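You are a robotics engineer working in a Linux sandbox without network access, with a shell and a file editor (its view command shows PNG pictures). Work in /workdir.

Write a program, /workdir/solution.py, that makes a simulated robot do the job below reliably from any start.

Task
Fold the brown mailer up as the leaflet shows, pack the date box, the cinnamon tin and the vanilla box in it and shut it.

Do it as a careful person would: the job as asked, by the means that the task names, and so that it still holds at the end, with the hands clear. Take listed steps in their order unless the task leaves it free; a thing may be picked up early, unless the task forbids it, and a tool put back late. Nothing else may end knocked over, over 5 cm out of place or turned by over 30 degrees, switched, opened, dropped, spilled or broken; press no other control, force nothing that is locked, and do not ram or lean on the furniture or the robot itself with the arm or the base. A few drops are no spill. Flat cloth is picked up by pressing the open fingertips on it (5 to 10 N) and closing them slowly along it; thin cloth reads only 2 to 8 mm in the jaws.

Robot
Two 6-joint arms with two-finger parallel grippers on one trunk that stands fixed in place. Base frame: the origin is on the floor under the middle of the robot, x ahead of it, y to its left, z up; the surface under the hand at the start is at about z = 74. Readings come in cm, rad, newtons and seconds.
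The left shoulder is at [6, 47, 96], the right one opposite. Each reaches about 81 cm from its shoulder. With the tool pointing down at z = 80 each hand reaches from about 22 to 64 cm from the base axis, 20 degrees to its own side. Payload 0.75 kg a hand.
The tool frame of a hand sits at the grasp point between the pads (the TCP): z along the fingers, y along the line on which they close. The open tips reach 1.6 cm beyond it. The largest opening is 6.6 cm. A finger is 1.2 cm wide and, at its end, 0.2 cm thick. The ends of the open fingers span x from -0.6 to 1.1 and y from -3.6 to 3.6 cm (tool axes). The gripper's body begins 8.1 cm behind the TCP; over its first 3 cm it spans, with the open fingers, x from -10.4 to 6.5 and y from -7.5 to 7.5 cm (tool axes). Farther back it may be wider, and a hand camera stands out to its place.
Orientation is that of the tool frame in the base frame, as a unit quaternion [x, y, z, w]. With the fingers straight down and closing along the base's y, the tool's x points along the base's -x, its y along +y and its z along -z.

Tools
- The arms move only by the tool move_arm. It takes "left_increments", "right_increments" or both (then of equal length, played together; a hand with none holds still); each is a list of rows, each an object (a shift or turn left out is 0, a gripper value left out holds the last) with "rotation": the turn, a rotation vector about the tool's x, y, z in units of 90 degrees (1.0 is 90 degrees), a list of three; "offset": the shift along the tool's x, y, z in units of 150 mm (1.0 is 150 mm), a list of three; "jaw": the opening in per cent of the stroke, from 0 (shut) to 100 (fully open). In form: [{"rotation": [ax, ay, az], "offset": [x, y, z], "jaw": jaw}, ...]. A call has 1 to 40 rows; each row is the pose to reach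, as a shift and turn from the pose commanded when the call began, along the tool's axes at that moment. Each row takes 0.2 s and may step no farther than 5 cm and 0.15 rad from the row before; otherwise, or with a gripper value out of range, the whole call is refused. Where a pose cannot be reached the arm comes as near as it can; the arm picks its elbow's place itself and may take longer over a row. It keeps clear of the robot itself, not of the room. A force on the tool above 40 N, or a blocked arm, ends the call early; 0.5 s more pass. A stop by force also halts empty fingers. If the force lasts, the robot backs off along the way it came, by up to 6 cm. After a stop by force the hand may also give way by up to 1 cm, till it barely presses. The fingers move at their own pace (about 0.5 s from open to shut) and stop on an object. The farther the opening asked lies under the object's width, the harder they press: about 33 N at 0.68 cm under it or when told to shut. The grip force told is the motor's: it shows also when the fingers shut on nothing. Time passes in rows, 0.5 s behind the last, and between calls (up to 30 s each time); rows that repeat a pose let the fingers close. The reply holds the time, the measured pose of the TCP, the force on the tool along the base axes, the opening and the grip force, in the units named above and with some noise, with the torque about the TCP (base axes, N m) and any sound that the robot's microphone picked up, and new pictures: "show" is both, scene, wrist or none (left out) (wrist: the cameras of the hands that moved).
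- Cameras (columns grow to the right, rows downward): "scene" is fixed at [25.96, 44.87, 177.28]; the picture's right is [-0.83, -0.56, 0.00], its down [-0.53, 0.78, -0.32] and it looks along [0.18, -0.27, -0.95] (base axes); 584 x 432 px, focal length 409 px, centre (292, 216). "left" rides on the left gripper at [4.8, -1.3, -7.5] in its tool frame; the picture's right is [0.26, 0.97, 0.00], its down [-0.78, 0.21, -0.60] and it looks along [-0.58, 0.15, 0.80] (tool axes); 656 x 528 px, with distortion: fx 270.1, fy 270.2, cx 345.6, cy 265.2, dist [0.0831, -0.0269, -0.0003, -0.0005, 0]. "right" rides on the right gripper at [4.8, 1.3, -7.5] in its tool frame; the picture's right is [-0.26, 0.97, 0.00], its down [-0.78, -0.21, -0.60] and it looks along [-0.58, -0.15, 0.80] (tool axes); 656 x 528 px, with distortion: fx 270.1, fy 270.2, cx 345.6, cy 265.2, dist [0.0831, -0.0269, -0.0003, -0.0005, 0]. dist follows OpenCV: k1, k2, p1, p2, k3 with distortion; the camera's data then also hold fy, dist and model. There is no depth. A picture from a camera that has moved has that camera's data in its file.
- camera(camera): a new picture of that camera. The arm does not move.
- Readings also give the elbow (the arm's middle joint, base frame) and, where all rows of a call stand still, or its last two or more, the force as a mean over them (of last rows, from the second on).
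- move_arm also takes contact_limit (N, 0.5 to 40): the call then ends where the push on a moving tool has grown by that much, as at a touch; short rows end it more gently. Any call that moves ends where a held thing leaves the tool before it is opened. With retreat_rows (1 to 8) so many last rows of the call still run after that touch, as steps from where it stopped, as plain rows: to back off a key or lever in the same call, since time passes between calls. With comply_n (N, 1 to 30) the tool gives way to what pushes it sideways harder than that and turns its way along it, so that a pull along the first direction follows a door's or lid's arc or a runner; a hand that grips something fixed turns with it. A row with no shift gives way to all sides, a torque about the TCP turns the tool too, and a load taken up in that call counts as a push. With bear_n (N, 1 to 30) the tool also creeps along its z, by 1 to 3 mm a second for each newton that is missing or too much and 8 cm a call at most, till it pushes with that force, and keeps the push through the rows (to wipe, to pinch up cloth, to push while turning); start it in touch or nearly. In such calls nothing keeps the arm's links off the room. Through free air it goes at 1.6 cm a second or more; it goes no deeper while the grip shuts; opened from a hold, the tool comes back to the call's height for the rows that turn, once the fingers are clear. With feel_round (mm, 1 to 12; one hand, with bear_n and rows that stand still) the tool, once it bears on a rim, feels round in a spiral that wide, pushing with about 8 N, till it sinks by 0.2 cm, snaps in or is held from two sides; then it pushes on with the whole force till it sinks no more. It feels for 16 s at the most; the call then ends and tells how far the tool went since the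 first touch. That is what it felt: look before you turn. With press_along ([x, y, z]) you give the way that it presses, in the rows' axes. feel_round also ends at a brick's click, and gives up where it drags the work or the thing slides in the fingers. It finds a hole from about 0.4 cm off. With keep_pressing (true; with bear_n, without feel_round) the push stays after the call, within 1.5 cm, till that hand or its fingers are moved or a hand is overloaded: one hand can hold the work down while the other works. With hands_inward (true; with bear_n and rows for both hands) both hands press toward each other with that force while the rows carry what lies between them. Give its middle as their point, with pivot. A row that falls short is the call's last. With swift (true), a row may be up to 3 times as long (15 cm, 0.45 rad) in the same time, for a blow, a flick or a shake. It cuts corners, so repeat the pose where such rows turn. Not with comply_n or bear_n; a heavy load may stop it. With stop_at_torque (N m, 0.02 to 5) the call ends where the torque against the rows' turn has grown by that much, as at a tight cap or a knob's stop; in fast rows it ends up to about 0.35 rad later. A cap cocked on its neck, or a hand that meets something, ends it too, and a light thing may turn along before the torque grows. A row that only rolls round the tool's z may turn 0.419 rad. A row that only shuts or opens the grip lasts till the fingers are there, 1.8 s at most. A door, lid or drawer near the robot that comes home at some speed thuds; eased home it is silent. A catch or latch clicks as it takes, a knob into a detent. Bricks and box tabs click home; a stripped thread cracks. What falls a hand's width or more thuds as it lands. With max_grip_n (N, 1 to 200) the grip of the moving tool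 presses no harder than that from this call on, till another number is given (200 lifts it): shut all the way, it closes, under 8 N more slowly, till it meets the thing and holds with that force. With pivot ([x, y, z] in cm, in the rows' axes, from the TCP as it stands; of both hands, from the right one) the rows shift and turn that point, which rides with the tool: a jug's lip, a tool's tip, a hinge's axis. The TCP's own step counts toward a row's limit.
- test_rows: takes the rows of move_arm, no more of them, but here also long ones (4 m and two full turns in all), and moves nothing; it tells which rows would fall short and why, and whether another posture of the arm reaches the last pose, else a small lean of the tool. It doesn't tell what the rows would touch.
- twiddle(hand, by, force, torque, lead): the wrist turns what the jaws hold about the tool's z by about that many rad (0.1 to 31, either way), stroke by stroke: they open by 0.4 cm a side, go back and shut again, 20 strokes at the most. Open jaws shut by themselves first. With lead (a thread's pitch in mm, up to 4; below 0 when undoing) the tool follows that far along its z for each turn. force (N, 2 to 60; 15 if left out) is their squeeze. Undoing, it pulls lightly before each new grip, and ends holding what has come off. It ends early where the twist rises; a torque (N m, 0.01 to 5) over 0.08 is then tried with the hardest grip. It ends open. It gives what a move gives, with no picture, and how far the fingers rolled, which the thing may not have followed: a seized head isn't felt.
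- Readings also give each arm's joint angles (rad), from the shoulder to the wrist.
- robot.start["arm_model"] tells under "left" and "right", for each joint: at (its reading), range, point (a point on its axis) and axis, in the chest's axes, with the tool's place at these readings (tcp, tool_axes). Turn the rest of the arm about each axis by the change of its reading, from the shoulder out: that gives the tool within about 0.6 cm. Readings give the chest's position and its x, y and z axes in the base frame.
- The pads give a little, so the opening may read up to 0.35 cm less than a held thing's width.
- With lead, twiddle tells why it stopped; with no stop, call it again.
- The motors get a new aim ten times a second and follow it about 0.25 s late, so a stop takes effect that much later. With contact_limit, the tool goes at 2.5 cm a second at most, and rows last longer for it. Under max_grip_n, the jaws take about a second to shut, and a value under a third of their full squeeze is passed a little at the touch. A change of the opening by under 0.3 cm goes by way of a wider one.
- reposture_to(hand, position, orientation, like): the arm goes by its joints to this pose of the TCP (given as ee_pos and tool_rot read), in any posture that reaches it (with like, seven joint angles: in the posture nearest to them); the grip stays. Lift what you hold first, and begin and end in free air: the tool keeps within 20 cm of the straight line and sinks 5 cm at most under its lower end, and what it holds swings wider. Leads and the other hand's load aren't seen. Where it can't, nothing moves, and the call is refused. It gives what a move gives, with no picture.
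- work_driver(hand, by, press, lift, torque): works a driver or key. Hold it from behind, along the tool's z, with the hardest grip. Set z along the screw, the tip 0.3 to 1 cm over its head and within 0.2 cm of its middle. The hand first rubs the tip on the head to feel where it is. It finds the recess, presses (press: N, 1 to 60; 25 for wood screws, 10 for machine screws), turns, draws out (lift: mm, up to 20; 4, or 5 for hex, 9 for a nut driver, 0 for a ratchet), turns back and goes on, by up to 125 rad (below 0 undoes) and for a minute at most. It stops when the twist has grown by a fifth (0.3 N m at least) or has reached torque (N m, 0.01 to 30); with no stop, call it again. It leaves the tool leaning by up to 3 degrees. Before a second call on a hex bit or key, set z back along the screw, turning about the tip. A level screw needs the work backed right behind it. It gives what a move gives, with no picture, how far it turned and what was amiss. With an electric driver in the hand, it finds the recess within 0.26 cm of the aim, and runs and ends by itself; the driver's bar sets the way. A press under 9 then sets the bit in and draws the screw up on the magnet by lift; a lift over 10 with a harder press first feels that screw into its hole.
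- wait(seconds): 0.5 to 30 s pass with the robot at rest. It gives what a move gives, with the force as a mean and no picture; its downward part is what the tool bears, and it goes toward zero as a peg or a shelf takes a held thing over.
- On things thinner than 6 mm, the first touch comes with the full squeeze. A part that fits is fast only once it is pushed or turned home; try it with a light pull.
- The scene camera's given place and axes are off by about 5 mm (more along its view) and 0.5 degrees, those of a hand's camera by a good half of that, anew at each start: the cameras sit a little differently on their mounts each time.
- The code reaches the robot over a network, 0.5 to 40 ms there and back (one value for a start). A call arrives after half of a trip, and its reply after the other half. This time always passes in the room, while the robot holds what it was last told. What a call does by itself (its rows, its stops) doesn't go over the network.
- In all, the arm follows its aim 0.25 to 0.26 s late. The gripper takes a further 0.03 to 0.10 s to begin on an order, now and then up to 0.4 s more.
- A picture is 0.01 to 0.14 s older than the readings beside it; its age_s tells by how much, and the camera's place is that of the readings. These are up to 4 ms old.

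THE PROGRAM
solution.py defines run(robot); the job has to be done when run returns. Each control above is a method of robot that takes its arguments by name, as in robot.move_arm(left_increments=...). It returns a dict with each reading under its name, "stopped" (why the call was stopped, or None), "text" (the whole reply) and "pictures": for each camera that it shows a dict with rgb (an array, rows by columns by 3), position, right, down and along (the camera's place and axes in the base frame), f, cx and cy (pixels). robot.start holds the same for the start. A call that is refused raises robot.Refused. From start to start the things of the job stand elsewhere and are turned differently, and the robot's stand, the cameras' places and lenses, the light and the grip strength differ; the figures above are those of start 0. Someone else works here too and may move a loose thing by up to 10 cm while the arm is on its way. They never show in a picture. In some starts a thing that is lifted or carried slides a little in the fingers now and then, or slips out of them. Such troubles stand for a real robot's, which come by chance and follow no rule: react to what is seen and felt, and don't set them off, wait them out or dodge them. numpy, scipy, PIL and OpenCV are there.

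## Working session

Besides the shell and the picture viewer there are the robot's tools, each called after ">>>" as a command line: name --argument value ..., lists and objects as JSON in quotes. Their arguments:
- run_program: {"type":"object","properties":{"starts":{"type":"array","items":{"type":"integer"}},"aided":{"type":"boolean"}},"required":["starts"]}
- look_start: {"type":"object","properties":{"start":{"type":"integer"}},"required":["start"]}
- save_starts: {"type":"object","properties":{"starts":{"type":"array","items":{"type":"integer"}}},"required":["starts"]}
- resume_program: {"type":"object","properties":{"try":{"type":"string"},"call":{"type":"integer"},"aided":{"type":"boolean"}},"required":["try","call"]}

Start 0 reads:
clock: 0.0
left_ee_pos: [34.71, 23.3, 100.38]
left_tool_rot: [0.001, 1.0, 0.007, -0.008]
left_wrist_force: [0.7, 0.2, 0.9]
left_wrist_torque: [0.0, 0.06, 0.0]
left_width: 6.61
left_gripper_force: 0.0
left_joint angles: [0.689, 0.072, 0.0, 1.672, 0.0, 1.421, 0.688]
left_elbow: [12.19, 41.94, 125.41]
right_ee_pos: [34.77, -5.32, 101.07]
right_tool_rot: [-0.004, 1.0, -0.009, -0.008]
right_wrist_force: [-0.5, -0.6, -0.7]
right_wrist_torque: [0.0, 0.0, 0.02]
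right_width: 6.6
right_gripper_force: 0.0
right_joint angles: [0.965, 0.572, 0.0, 0.897, 0.003, 1.696, 0.956]
right_elbow: [18.07, -29.61, 117.65]
chest position: [0.01, -0.02, 96.02]
chest axes: [[1.0, 0.0, 0.0], [0.0, 1.0, 0.0], [0.0, 0.0, 1.0]]
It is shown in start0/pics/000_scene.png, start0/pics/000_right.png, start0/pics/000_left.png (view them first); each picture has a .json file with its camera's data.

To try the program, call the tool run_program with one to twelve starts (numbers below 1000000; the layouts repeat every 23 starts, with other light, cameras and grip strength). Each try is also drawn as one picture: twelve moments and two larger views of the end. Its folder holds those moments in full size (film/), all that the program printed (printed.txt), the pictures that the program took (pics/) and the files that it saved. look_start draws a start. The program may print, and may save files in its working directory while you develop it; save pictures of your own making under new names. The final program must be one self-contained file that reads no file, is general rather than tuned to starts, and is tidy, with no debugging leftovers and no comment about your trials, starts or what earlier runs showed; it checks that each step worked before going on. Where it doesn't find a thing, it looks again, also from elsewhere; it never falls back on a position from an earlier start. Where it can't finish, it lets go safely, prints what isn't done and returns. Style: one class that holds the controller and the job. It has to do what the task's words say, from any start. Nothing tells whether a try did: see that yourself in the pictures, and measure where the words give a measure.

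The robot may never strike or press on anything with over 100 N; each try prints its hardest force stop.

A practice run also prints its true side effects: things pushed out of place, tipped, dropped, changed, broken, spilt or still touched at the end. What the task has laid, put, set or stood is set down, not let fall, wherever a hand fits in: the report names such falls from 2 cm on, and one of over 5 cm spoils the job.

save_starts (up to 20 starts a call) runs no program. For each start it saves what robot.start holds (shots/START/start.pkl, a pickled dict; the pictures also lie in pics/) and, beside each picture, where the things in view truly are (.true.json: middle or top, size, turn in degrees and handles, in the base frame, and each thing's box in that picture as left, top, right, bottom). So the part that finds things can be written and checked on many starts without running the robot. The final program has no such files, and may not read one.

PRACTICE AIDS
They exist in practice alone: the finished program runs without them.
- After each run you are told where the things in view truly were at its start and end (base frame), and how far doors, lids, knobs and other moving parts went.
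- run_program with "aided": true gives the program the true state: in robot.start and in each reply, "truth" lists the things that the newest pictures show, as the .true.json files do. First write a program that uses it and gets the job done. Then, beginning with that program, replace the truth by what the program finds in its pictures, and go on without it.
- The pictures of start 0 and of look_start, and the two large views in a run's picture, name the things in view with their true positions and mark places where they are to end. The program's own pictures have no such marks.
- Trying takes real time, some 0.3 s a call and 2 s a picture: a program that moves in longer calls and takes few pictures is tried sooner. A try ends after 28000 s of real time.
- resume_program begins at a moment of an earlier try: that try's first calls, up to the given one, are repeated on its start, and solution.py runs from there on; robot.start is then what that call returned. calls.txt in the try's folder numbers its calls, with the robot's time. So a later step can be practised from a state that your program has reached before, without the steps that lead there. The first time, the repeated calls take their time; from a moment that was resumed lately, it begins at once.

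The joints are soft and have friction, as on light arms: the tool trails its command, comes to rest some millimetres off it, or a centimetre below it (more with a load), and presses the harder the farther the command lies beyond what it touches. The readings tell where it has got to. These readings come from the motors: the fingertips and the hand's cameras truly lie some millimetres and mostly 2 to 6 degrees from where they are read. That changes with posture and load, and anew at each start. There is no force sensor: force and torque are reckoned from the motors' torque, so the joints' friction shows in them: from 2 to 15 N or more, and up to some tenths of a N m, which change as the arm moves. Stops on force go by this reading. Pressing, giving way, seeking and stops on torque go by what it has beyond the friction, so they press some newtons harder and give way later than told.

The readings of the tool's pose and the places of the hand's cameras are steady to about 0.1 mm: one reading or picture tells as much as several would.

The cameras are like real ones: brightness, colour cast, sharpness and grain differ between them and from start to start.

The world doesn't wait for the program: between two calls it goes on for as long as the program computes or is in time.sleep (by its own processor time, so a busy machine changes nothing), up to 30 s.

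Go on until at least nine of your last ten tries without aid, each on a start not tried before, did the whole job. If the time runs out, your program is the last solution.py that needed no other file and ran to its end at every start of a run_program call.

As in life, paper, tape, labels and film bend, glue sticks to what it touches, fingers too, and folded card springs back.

```bash
cd /workdir && ls -laR . | head -50 && cat start0/pics/*.json && nproc && python3 -V
```

```text
.:
total 16
drwxr-xr-x  4 agent agent 4096 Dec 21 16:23 .
drwxr-xr-x 22 root  root  4096 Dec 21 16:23 ..
drwxr-xr-x  2 agent agent 4096 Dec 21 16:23 pics
drwxr-xr-x  3 agent agent 4096 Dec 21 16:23 start0

./pics:
total 8
drwxr-xr-x 2 agent agent 4096 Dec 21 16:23 .
drwxr-xr-x 4 agent agent 4096 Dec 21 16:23 ..

./start0:
total 12
drwxr-xr-x 3 agent agent 4096 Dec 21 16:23 .
drwxr-xr-x 4 agent agent 4096 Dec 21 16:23 ..
drwxr-xr-x 2 agent agent 4096 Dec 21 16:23 pics

./start0/pics:
total 1244
drwxr-xr-x 2 agent agent   4096 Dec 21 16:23 .
drwxr-xr-x 3 agent agent   4096 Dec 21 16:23 ..
-rw-r--r-- 1 agent agent    274 Jan  1  1970 000_left.json
-rw-r--r-- 1 agent agent 440229 Jan  1  1970 000_left.png
-rw-r--r-- 1 agent agent    276 Jan  1  1970 000_right.json
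-rw-r--r-- 1 agent agent 407059 Jan  1  1970 000_right.png
-rw-r--r-- 1 agent agent    194 Jan  1  1970 000_scene.json
-rw-r--r-- 1 agent agent 399501 Jan  1  1970 000_scene.png
{"position": [30.0, 21.94, 107.92], "right": [-0.2534, 0.9672, 0.0171], "down": [0.7849, 0.1953, 0.588], "along": [0.5654, 0.1624, -0.8087], "f": 270.1, "cx": 345.6, "cy": 265.2, "fy": 270.2, "dist": [0.0831, -0.0269, -0.0003, -0.0005, 0], "model": "radial", "age_s": 0.024}{"position": [30.1, -3.95, 108.5], "right": [0.2479, 0.9685, -0.0202], "down": [0.7858, -0.1889, 0.5889], "along": [0.5666, -0.1619, -0.8079], "f": 270.1, "cx": 345.6, "cy": 265.2, "fy": 270.2, "dist": [0.0831, -0.0269, -0.0003, -0.0005, 0], "model": "radial", "age_s": 0.045}{"position": [25.96, 44.87, 177.28], "right": [-0.8278, -0.561, 0.0], "down": [-0.5307, 0.783, -0.3245], "along": [0.182, -0.2686, -0.9459], "f": 409.3, "cx": 292.0, "cy": 216.0, "age_s": 0.073}2
Python 3.13.15
```

View /workdir/start0/pics/000_scene.png

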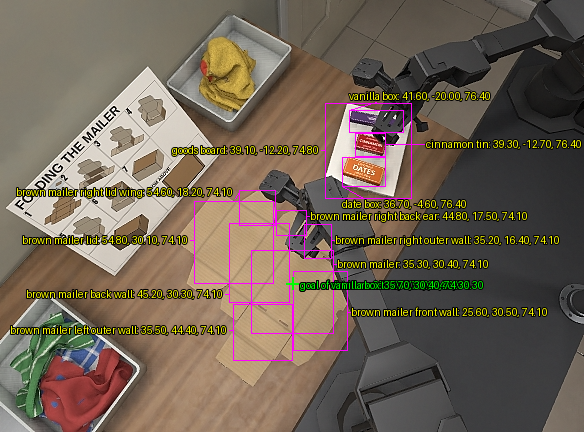

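View /workdir/start0/pics/000_right.png

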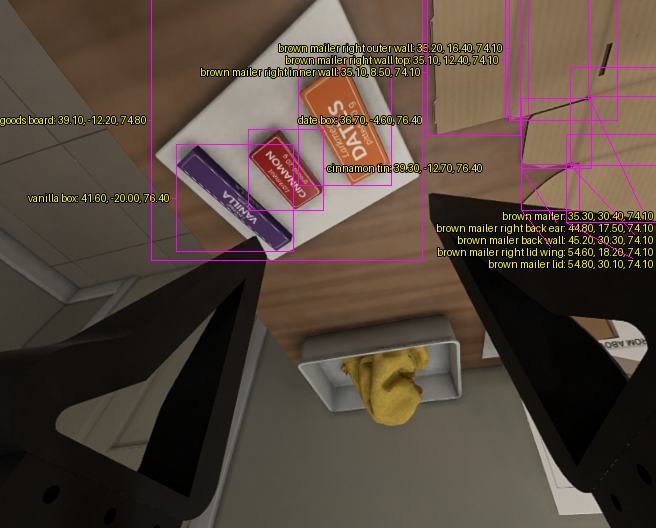

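View /workdir/start0/pics/000_left.png

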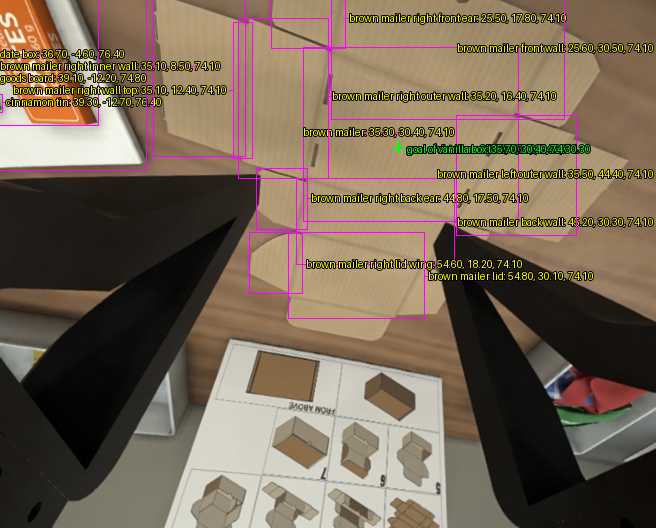

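>>> save_starts --starts '[0,1,2,3,4,5,6,7,8,9,10,11,12,13,14,15,16,17,18,19]'

```text
shots/0: start.pkl, pics/000_scene.true.json, pics/000_right.true.json, pics/000_left.true.json
shots/1: start.pkl, pics/000_scene.true.json, pics/000_right.true.json, pics/000_left.true.json
shots/2: start.pkl, pics/000_scene.true.json, pics/000_right.true.json, pics/000_left.true.json
shots/3: start.pkl, pics/000_scene.true.json, pics/000_right.true.json, pics/000_left.true.json
shots/4: start.pkl, pics/000_scene.true.json, pics/000_right.true.json, pics/000_left.true.json
shots/5: start.pkl, pics/000_scene.true.json, pics/000_right.true.json, pics/000_left.true.json
shots/6: start.pkl, pics/000_scene.true.json, pics/000_right.true.json, pics/000_left.true.json
shots/7: start.pkl, pics/000_scene.true.json, pics/000_right.true.json, pics/000_left.true.json
shots/8: start.pkl, pics/000_scene.true.json, pics/000_right.true.json, pics/000_left.true.json
shots/9: start.pkl, pics/000_scene.true.json, pics/000_right.true.json, pics/000_left.true.json
shots/10: start.pkl, pics/000_scene.true.json, pics/000_right.true.json, pics/000_left.true.json
shots/11: start.pkl, pics/000_scene.true.json, pics/000_right.true.json, pics/000_left.true.json
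shots/12: start.pkl, pics/000_scene.true.json, pics/000_right.true.json, pics/000_left.true.json
shots/13: start.pkl, pics/000_scene.true.json, pics/000_right.true.json, pics/000_left.true.json
shots/14: start.pkl, pics/000_scene.true.json, pics/000_right.true.json, pics/000_left.true.json
shots/15: start.pkl, pics/000_scene.true.json, pics/000_right.true.json, pics/000_left.true.json
shots/16: start.pkl, pics/000_scene.true.json, pics/000_right.true.json, pics/000_left.true.json
shots/17: start.pkl, pics/000_scene.true.json, pics/000_right.true.json, pics/000_left.true.json
shots/18: start.pkl, pics/000_scene.true.json, pics/000_right.true.json, pics/000_left.true.json
shots/19: start.pkl, pics/000_scene.true.json, pics/000_right.true.json, pics/000_left.true.json
```

```bash
cd /workdir && ls -R shots | head -40; cat shots/0/pics/*scene*.true.json; pip list 2>/dev/null; free -g
```

```text
shots:
0
1
10
11
12
13
14
15
16
17
18
19
2
3
4
5
6
7
8
9

shots/0:
pics
start.pkl

shots/0/pics:
000_left.json
000_left.png
000_left.true.json
000_right.json
000_right.png
000_right.true.json
000_scene.json
000_scene.png
000_scene.true.json

shots/1:
pics
start.pkl
{"time_s": 0.0, "things": [{"name": "brown mailer", "centre": [35.3, 30.4, 74.1], "size": [20.6, 12.3, 0.3], "yaw": -91.0, "tilt": 0, "foot_top_z": [74.0, 74.3], "box": [251, 250, 333, 333]}, {"name": "date box", "centre": [36.7, -4.6, 76.4], "size": [10.5, 5.0, 1.7], "yaw": -166.0, "tilt": 0, "foot_top_z": [75.6, 77.3], "box": [342, 157, 385, 186]}, {"name": "brown mailer inside", "top": [35.7, 30.4, 74.3], "size": [16.2, 9.6], "yaw": -91.0}, {"name": "cinnamon tin", "centre": [39.3, -12.7, 76.4], "size": [8.0, 4.5, 1.6], "yaw": -162.0, "tilt": 0, "foot_top_z": [75.6, 77.2], "box": [355, 133, 385, 156]}, {"name": "vanilla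 box", "centre": [41.6, -20.0, 76.4], "size": [15.0, 3.0, 1.6], "yaw": -159.0, "tilt": 0, "foot_top_z": [75.6, 77.2], "box": [349, 110, 403, 132]}, {"name": "brown mailer right outer wall", "centre": [35.2, 16.4, 74.1], "moves": "turns", "axis": [-1.0, 0.01, 0.0], "pivot": [35.2, 20.1, 74.1], "now": 0.0, "shut_open": [90.0, 0.0], "box": [304, 224, 331, 258]}, {"name": "goods board", "centre": [39.1, -12.2, 74.8], "size": [19.0, 25.0, 1.6], "yaw": -162.0, "tilt": 0, "foot_top_z": [74.0, 75.6], "box": [325, 103, 411, 198]}, {"name": "brown mailer right front ear", "centre": [25.5, 17.8, 74.1], "handles": [[25.9, 15.6, 74.1]], "moves": "turns", "axis": [-1.0, 0.01, 0.0], "pivot": [25.3, 20.5, 74.1], "now": -0.0, "shut_open": [90.0, 0.0]}, {"name": "brown mailer right wall top", "centre": [35.1, 12.4, 74.1], "moves": "turns", "axis": [-1.0, 0.01, 0.0], "pivot": [35.1, 12.8, 74.1], "now": 0.0, "shut_open": [90.0, 0.0]}, {"name": "brown mailer front wall", "centre": [25.6, 30.5, 74.1], "moves": "turns", "axis": [0.01, 1.0, 0.0], "pivot": [29.2, 30.5, 74.1], "now": 0.0, "shut_open": [90.0, 0.0], "box": [293, 271, 347, 350]}, {"name": "brown mailer right back ear", "centre": [44.8, 17.5, 74.1], "handles": [[44.4, 15.3, 74.1]], "moves": "turns", "axis": [-1.0, 0.01, 0.0], "pivot": [45.1, 20.3, 74.1], "now": 0.0, "shut_open": [90.0, 0.0], "box": [276, 210, 306, 235]}, {"name": "brown mailer back wall", "centre": [45.2, 30.3, 74.1], "moves": "turns", "axis": [-0.01, -1.0, 0.0], "pivot": [41.5, 30.3, 74.1], "now": -0.0, "shut_open": [90.0, 0.0], "box": [229, 223, 289, 302]}, {"name": "brown mailer right inner wall", "centre": [35.1, 8.5, 74.1], "handles": [[35.0, 5.7, 74.1]], "moves": "turns", "axis": [-1.0, 0.01, 0.0], "pivot": [35.1, 12.1, 74.1], "now": 0.0, "shut_open": [90.0, 0.0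]}, {"name": "brown mailer right lid wing", "centre": [54.6, 18.2, 74.1], "handles": [[55.8, 15.3, 74.1]], "moves": "turns", "axis": [-1.0, 0.01, 0.0], "pivot": [54.5, 21.0, 74.1], "now": 0.0, "shut_open": [90.0, 0.0], "box": [239, 190, 275, 225]}, {"name": "brown mailer left outer wall", "centre": [35.5, 44.4, 74.1], "moves": "turns", "axis": [1.0, -0.01, 0.0], "pivot": [35.5, 40.7, 74.1], "now": 0.0, "shut_open": [90.0, 0.0], "box": [233, 304, 292, 360]}, {"name": "brown mailer lid", "centre": [54.8, 30.1, 74.1], "moves": "turns", "axis": [-0.01, -1.0, 0.0], "pivot": [48.8, 30.2, 74.1], "now": -0.0, "shut_open": [90.0, 0.0], "box": [194, 201, 273, 283]}]}               total        used        free      shared  buff/cache   available
Mem:               3           0           3           0           0           3
Swap:              0           0           0
```

>>> save_starts --starts '[20,21,22]'

```text
shots/20: start.pkl, pics/000_scene.true.json, pics/000_right.true.json, pics/000_left.true.json
shots/21: start.pkl, pics/000_scene.true.json, pics/000_right.true.json, pics/000_left.true.json
shots/22: start.pkl, pics/000_scene.true.json, pics/000_right.true.json, pics/000_left.true.json
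```

```bash
cd /workdir && mkdir -p dev && cat > dev/a.py <<'E'
import pickle, json, numpy as np
s=pickle.load(open('shots/0/start.pkl','rb'))
for k,v in s.items():
    if k=='pictures':
        for c,p in v.items(): print(c,{a:(b.shape if hasattr(b,'shape') and a=='rgb' else b) for a,b in p.items()})
    else: print(k,v)
for i in range(20):
    T={}
    for c in ['scene','left','right']:
        for t in json.load(open(f'shots/{i}/pics/000_{c}.true.json'))['things']: T[t['name']]=t
    print(i,[ (n[:9],T[n]['centre'],T[n]['size'],T[n]['yaw']) for n in ['brown mailer','goods board','date box','cinnamon tin','vanilla box'] if n in T])
    print('   ',[n for n in T if 'mailer' not in n])
E
python3 dev/a.py; python3 -c "
import importlib
for m in ['numpy','scipy','PIL','cv2','matplotlib','mujoco','torch','numba']:
    try: print(m, importlib.import_module(m).__version__)
    except Exception as e: print(m,'no')
"
```

```text
stopped None
text clock: 0.0
left_ee_pos: [34.71, 23.3, 100.38]
left_tool_rot: [0.001, 1.0, 0.007, -0.008]
left_wrist_force: [0.7, 0.2, 0.9]
left_wrist_torque: [0.0, 0.06, 0.0]
left_width: 6.61
left_gripper_force: 0.0
left_joint angles: [0.689, 0.072, 0.0, 1.672, 0.0, 1.421, 0.688]
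left_elbow: [12.19, 41.94, 125.41]
right_ee_pos: [34.77, -5.32, 101.07]
right_tool_rot: [-0.004, 1.0, -0.009, -0.008]
right_wrist_force: [-0.5, -0.6, -0.7]
right_wrist_torque: [0.0, 0.0, 0.02]
right_width: 6.6
right_gripper_force: 0.0
right_joint angles: [0.965, 0.572, 0.0, 0.897, 0.003, 1.696, 0.956]
right_elbow: [18.07, -29.61, 117.65]
chest position: [0.01, -0.02, 96.02]
chest axes: [[1.0, 0.0, 0.0], [0.0, 1.0, 0.0], [0.0, 0.0, 1.0]]
clock 0.0
left_ee_pos [34.71, 23.3, 100.38]
left_tool_rot [0.001, 1.0, 0.007, -0.008]
left_wrist_force [0.7, 0.2, 0.9]
left_wrist_torque [0.0, 0.06, 0.0]
left_width 6.61
left_gripper_force 0.0
left_joint angles [0.689, 0.072, 0.0, 1.672, 0.0, 1.421, 0.688]
left_elbow [12.19, 41.94, 125.41]
right_ee_pos [34.77, -5.32, 101.07]
right_tool_rot [-0.004, 1.0, -0.009, -0.008]
right_wrist_force [-0.5, -0.6, -0.7]
right_wrist_torque [0.0, 0.0, 0.02]
right_width 6.6
right_gripper_force 0.0
right_joint angles [0.965, 0.572, 0.0, 0.897, 0.003, 1.696, 0.956]
right_elbow [18.07, -29.61, 117.65]
chest position [0.01, -0.02, 96.02]
chest axes [[1.0, 0.0, 0.0], [0.0, 1.0, 0.0], [0.0, 0.0, 1.0]]
scene {'position': array([ 25.96,  44.87, 177.28]), 'right': array([-0.8278, -0.561 ,  0.    ]), 'down': array([-0.5307,  0.783 , -0.3245]), 'along': array([ 0.182 , -0.2686, -0.9459]), 'f': 409.3, 'cx': 292.0, 'cy': 216.0, 'age_s': 0.073, 'rgb': (432, 584, 3)}
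right {'position': array([ 30.1 ,  -3.95, 108.5 ]), 'right': array([ 0.2479,  0.9685, -0.0202]), 'down': array([ 0.7858, -0.1889,  0.5889]), 'along': array([ 0.5666, -0.1619, -0.8079]), 'f': 270.1, 'cx': 345.6, 'cy': 265.2, 'fy': 270.2, 'dist': array([ 0.0831, -0.0269, -0.0003, -0.0005,  0.    ]), 'model': 'radial', 'age_s': 0.045, 'rgb': (528, 656, 3)}
left {'position': array([ 30.  ,  21.94, 107.92]), 'right': array([-0.2534,  0.9672,  0.0171]), 'down': array([0.7849, 0.1953, 0.588 ]), 'along': array([ 0.5654,  0.1624, -0.8087]), 'f': 270.1, 'cx': 345.6, 'cy': 265.2, 'fy': 270.2, 'dist': array([ 0.0831, -0.0269, -0.0003, -0.0005,  0.    ]), 'model': 'radial', 'age_s': 0.024, 'rgb': (528, 656, 3)}
arm_model {'left': {'at': [0.69028, 0.07173, 0.0, 1.67115, -0.00017, 1.42, 0.68696], 'range': [[-3.05433, 3.05433], [-1.81514, 1.22173], [0.0, 0.0], [0.03491, 3.10669], [-3.05433, 3.05433], [-1.8326, 2.19911], [-3.05433, 3.05433]], 'point': [[6.0, 47.0, -4.8], [6.0, 47.0, 0.0], [6.0, 47.0, 0.0], [12.24, 41.85, 29.5], [27.43, 29.3, 26.07], [35.03, 23.03, 24.36], [34.86, 23.17, 13.89]], 'axis': [[0.0, 0.0, -1.0], [0.6367, 0.7711, 0.0], [0.0, 0.0, 0.0], [0.6367, 0.7711, 0.0], [-0.7597, 0.6273, 0.1712], [0.6367, 0.7711, 0.0001], [0.0163, -0.0136, 0.9998]], 'slides': [False, False, False, False, False, False, False], 'tcp': [34.71, 23.3, 4.39], 'tool_axes': [[-0.9999, 0.0024, 0.0155], [0.0026, 0.9999, 0.0136], [-0.0155, 0.0136, -0.9998]]}, 'right': {'at': [0.96552, 0.57247, 0.0, 0.8964, 0.00297, 1.69594, 0.95661], 'range': [[-3.05433, 3.05433], [-1.81514, 1.22173], [0.0, 0.0], [0.03491, 3.10669], [-3.05433, 3.05433], [-1.8326, 2.19911], [-3.05433, 3.05433]], 'point': [[6.0, -47.0, -4.81], [6.0, -47.0, 0.0], [6.0, -47.0, 0.0], [18.1, -29.52, 21.99], [29.42, -13.16, 24.03], [35.08, -4.98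, 25.04], [34.92, -5.16, 14.57]], 'axis': [[0.0, 0.0, 1.0], [-0.8223, 0.5691, 0.0], [0.0, 0.0, 0.0], [-0.8223, 0.5691, 0.0], [0.5661, 0.818, 0.1017], [-0.8225, 0.5688, 0.0029], [-0.0155, -0.0174, -0.9997]], 'slides': [False, False, False, False, False, False, False], 'tcp': [34.78, -5.33, 5.07], 'tool_axes': [[-0.9999, -0.0083, 0.0149], [-0.0085, 0.9998, -0.0173], [-0.0147, -0.0174, -0.9997]]}}
0 [('brown mai', [35.3, 30.4, 74.1], [20.6, 12.3, 0.3], -91.0), ('goods boa', [39.1, -12.2, 74.8], [19.0, 25.0, 1.6], -162.0), ('date box', [36.7, -4.6, 76.4], [10.5, 5.0, 1.7], -166.0), ('cinnamon ', [39.3, -12.7, 76.4], [8.0, 4.5, 1.6], -162.0), ('vanilla b', [41.6, -20.0, 76.4], [15.0, 3.0, 1.6], -159.0)]
    ['date box', 'cinnamon tin', 'vanilla box', 'goods board']
1 [('brown mai', [34.6, 19.7, 74.1], [20.6, 12.3, 0.3], -80.0), ('goods boa', [49.0, -22.8, 74.8], [19.0, 25.0, 1.6], 152.0), ('date box', [52.7, -15.7, 76.4], [10.5, 5.0, 1.7], 149.0), ('cinnamon ', [48.8, -23.3, 76.4], [8.0, 4.5, 1.6], 153.0), ('vanilla b', [45.2, -30.1, 76.4], [15.0, 3.0, 1.6], 156.0)]
    ['date box', 'cinnamon tin', 'vanilla box', 'goods board']
2 [('brown mai', [39.7, 22.7, 74.1], [20.6, 12.3, 0.3], -66.0), ('goods boa', [49.9, -25.4, 74.8], [19.0, 25.0, 1.6], -82.0), ('date box', [41.9, -26.5, 76.4], [10.5, 5.0, 1.7], -86.0), ('cinnamon ', [50.4, -25.3, 76.4], [8.0, 4.5, 1.6], -82.0), ('vanilla b', [58.0, -24.3, 76.4], [15.0, 3.0, 1.6], -79.0)]
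    ['date box', 'cinnamon tin', 'vanilla box', 'goods board']
3 [('brown mai', [27.9, 23.3, 74.1], [20.6, 12.3, 0.3], -86.0), ('goods boa', [44.2, -25.7, 74.8], [19.0, 25.0, 1.6], 0.0), ('date box', [44.2, -33.7, 76.4], [10.5, 5.0, 1.7], -3.0), ('cinnamon ', [44.2, -25.2, 76.4], [8.0, 4.5, 1.6], 0.0), ('vanilla b', [44.2, -17.5, 76.4], [15.0, 3.0, 1.6], 3.0)]
    ['date box', 'cinnamon tin', 'vanilla box', 'goods board']
4 [('brown mai', [30.7, 14.4, 74.1], [20.6, 12.3, 0.3], -74.0), ('date box', [40.5, -32.4, 76.4], [10.5, 5.0, 1.7], -62.0), ('cinnamon ', [47.7, -28.0, 76.4], [8.0, 4.5, 1.6], -59.0), ('vanilla b', [54.3, -24.0, 76.4], [15.0, 3.0, 1.6], -56.0)]
    ['date box', 'cinnamon tin', 'vanilla box']
5 [('brown mai', [36.3, 28.6, 74.1], [20.6, 12.3, 0.3], -66.0), ('date box', [59.5, -12.3, 76.4], [10.5, 5.0, 1.7], 81.0), ('cinnamon ', [51.0, -11.5, 76.4], [8.0, 4.5, 1.6], 84.0), ('vanilla b', [43.4, -10.7, 76.4], [15.0, 3.0, 1.6], 87.0)]
    ['date box', 'cinnamon tin', 'vanilla box']
6 [('brown mai', [40.2, 24.0, 74.1], [20.6, 12.3, 0.3], -69.0), ('goods boa', [38.9, -16.4, 74.8], [19.0, 25.0, 1.6], 95.0), ('date box', [46.9, -15.6, 76.4], [10.5, 5.0, 1.7], 92.0), ('cinnamon ', [38.4, -16.4, 76.4], [8.0, 4.5, 1.6], 96.0), ('vanilla b', [30.8, -17.1, 76.4], [15.0, 3.0, 1.6], 99.0)]
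    ['date box', 'cinnamon tin', 'vanilla box', 'goods board']
7 [('brown mai', [27.4, 32.5, 74.1], [20.6, 12.3, 0.3], -93.0), ('goods boa', [41.0, -13.1, 74.8], [19.0, 25.0, 1.6], 167.0), ('date box', [42.8, -5.3, 76.4], [10.5, 5.0, 1.7], 164.0), ('cinnamon ', [40.9, -13.6, 76.4], [8.0, 4.5, 1.6], 167.0), ('vanilla b', [39.2, -21.1, 76.4], [15.0, 3.0, 1.6], 170.0)]
    ['date box', 'cinnamon tin', 'vanilla box', 'goods board']
8 [('brown mai', [32.4, 17.5, 74.1], [20.6, 12.3, 0.3], -90.0), ('goods boa', [49.1, -29.5, 74.8], [19.0, 25.0, 1.6], -124.0), ('date box', [42.5, -25.0, 76.4], [10.5, 5.0, 1.7], -128.0), ('cinnamon ', [49.5, -29.8, 76.4], [8.0, 4.5, 1.6], -124.0), ('vanilla b', [55.9, -34.1, 76.4], [15.0, 3.0, 1.6], -121.0)]
    ['date box', 'cinnamon tin', 'vanilla box', 'goods board']
9 [('brown mai', [38.4, 31.9, 74.1], [20.6, 12.3, 0.3], -92.0), ('goods boa', [35.1, -13.4, 74.8], [19.0, 25.0, 1.6], 0.0), ('date box', [35.1, -21.4, 76.4], [10.5, 5.0, 1.7], -4.0), ('cinnamon ', [35.1, -12.9, 76.4], [8.0, 4.5, 1.6], 0.0), ('vanilla b', [35.2, -5.2, 76.4], [15.0, 3.0, 1.6], 3.0)]
    ['date box', 'cinnamon tin', 'vanilla box', 'goods board']
10 [('brown mai', [44.5, 27.1, 74.1], [20.6, 12.3, 0.3], -57.0), ('goods boa', [41.3, -20.0, 74.8], [19.0, 25.0, 1.6], 58.0), ('date box', [48.1, -24.2, 76.4], [10.5, 5.0, 1.7], 55.0), ('cinnamon ', [40.8, -19.8, 76.4], [8.0, 4.5, 1.6], 59.0), ('vanilla b', [34.3, -15.8, 76.4], [15.0, 3.0, 1.6], 62.0)]
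    ['date box', 'cinnamon tin', 'vanilla box', 'goods board']
11 [('brown mai', [32.0, 24.9, 74.1], [20.6, 12.3, 0.3], -60.0), ('goods boa', [43.4, -18.1, 74.8], [19.0, 25.0, 1.6], -117.0), ('date box', [36.3, -14.5, 76.4], [10.5, 5.0, 1.7], -120.0), ('cinnamon ', [43.8, -18.3, 76.4], [8.0, 4.5, 1.6], -117.0), ('vanilla b', [50.7, -21.8, 76.4], [15.0, 3.0, 1.6], -114.0)]
    ['date box', 'cinnamon tin', 'vanilla box', 'goods board']
12 [('brown mai', [34.3, 24.9, 74.1], [20.6, 12.3, 0.3], -87.0), ('goods boa', [40.2, -17.2, 74.8], [19.0, 25.0, 1.6], 70.0), ('date box', [47.7, -19.9, 76.4], [10.5, 5.0, 1.7], 67.0), ('cinnamon ', [39.7, -17.1, 76.4], [8.0, 4.5, 1.6], 70.0), ('vanilla b', [32.4, -14.5, 76.4], [15.0, 3.0, 1.6], 74.0)]
    ['date box', 'cinnamon tin', 'vanilla box', 'goods board']
13 [('brown mai', [38.0, 10.7, 74.1], [20.6, 12.3, 0.3], -59.0), ('goods boa', [38.5, -36.9, 74.8], [19.0, 25.0, 1.6], 76.0), ('date box', [46.3, -38.8, 76.4], [10.5, 5.0, 1.7], 73.0), ('cinnamon ', [38.0, -36.8, 76.4], [8.0, 4.5, 1.6], 76.0), ('vanilla b', [30.5, -34.9, 76.4], [15.0, 3.0, 1.6], 79.0)]
    ['date box', 'cinnamon tin', 'vanilla box', 'goods board']
14 [('brown mai', [34.1, 19.9, 74.1], [20.6, 12.3, 0.3], -79.0), ('goods boa', [44.3, -24.4, 74.8], [19.0, 25.0, 1.6], 173.0), ('date box', [45.3, -16.5, 76.4], [10.5, 5.0, 1.7], 170.0), ('cinnamon ', [44.2, -24.9, 76.4], [8.0, 4.5, 1.6], 173.0), ('vanilla b', [43.3, -32.6, 76.4], [15.0, 3.0, 1.6], 176.0)]
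    ['date box', 'cinnamon tin', 'vanilla box', 'goods board']
15 [('brown mai', [44.4, 27.6, 74.1], [20.6, 12.3, 0.3], -32.0), ('goods boa', [35.2, -17.3, 74.8], [19.0, 25.0, 1.6], 1.0), ('date box', [35.4, -25.3, 76.4], [10.5, 5.0, 1.7], -2.0), ('cinnamon ', [35.2, -16.8, 76.4], [8.0, 4.5, 1.6], 1.0), ('vanilla b', [35.0, -9.1, 76.4], [15.0, 3.0, 1.6], 4.0)]
    ['date box', 'cinnamon tin', 'vanilla box', 'goods board']
16 [('brown mai', [34.4, 32.0, 74.1], [20.6, 12.3, 0.3], -114.0), ('date box', [34.6, -19.7, 76.4], [10.5, 5.0, 1.7], -46.0), ('cinnamon ', [40.3, -13.4, 76.4], [8.0, 4.5, 1.6], -42.0), ('vanilla b', [45.5, -7.7, 76.4], [15.0, 3.0, 1.6], -39.0)]
    ['date box', 'cinnamon tin', 'vanilla box']
17 [('brown mai', [38.0, 22.5, 74.1], [20.6, 12.3, 0.3], -66.0), ('goods boa', [44.3, -23.4, 74.8], [19.0, 25.0, 1.6], 18.0), ('date box', [46.7, -31.0, 76.4], [10.5, 5.0, 1.7], 15.0), ('cinnamon ', [44.1, -22.9, 76.4], [8.0, 4.5, 1.6], 18.0), ('vanilla b', [41.8, -15.6, 76.4], [15.0, 3.0, 1.6], 21.0)]
    ['date box', 'cinnamon tin', 'vanilla box', 'goods board']
18 [('brown mai', [34.2, 29.3, 74.1], [20.6, 12.3, 0.3], -57.0), ('goods boa', [47.4, -20.5, 74.8], [19.0, 25.0, 1.6], -179.0), ('date box', [47.3, -12.5, 76.4], [10.5, 5.0, 1.7], 178.0), ('cinnamon ', [47.4, -21.0, 76.4], [8.0, 4.5, 1.6], -179.0), ('vanilla b', [47.6, -28.7, 76.4], [15.0, 3.0, 1.6], -176.0)]
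    ['date box', 'cinnamon tin', 'vanilla box', 'goods board']
19 [('brown mai', [37.5, 28.7, 74.1], [20.6, 12.3, 0.3], -90.0), ('goods boa', [44.0, -15.0, 74.8], [19.0, 25.0, 1.6], 175.0), ('date box', [44.6, -7.0, 76.4], [10.5, 5.0, 1.7], 172.0), ('cinnamon ', [43.9, -15.5, 76.4], [8.0, 4.5, 1.6], 175.0), ('vanilla b', [43.3, -23.2, 76.4], [15.0, 3.0, 1.6], 179.0)]
    ['date box', 'cinnamon tin', 'vanilla box', 'goods board']
numpy 2.3.5
scipy 1.16.1
PIL 12.3.0
cv2 4.12.0
matplotlib no
mujoco 3.10.0
torch no
numba no
```

```bash
cd /workdir && cat > dev/b.py <<'E'
import cv2, numpy as np
for k,rng in enumerate([range(0,12),range(12,23)]):
    ims=[cv2.imread(f'shots/{i}/pics/000_scene.png') for i in rng]
    for i,im in zip(rng,ims): cv2.putText(im,str(i),(5,25),0,0.8,(0,255,255),2)
    while len(ims)<12: ims.append(ims[0]*0)
    cv2.imwrite(f'dev/m{k}.png',np.vstack([np.hstack(ims[r*3:r*3+3]) for r in range(4)]))
im=cv2.imread('shots/0/pics/000_scene.png')
cv2.imwrite('dev/z0.png',cv2.resize(im[50:390,0:380],None,fx=3.5,fy=3.5,interpolation=cv2.INTER_CUBIC))
E
python3 dev/b.py
```

```text
(no output)
```

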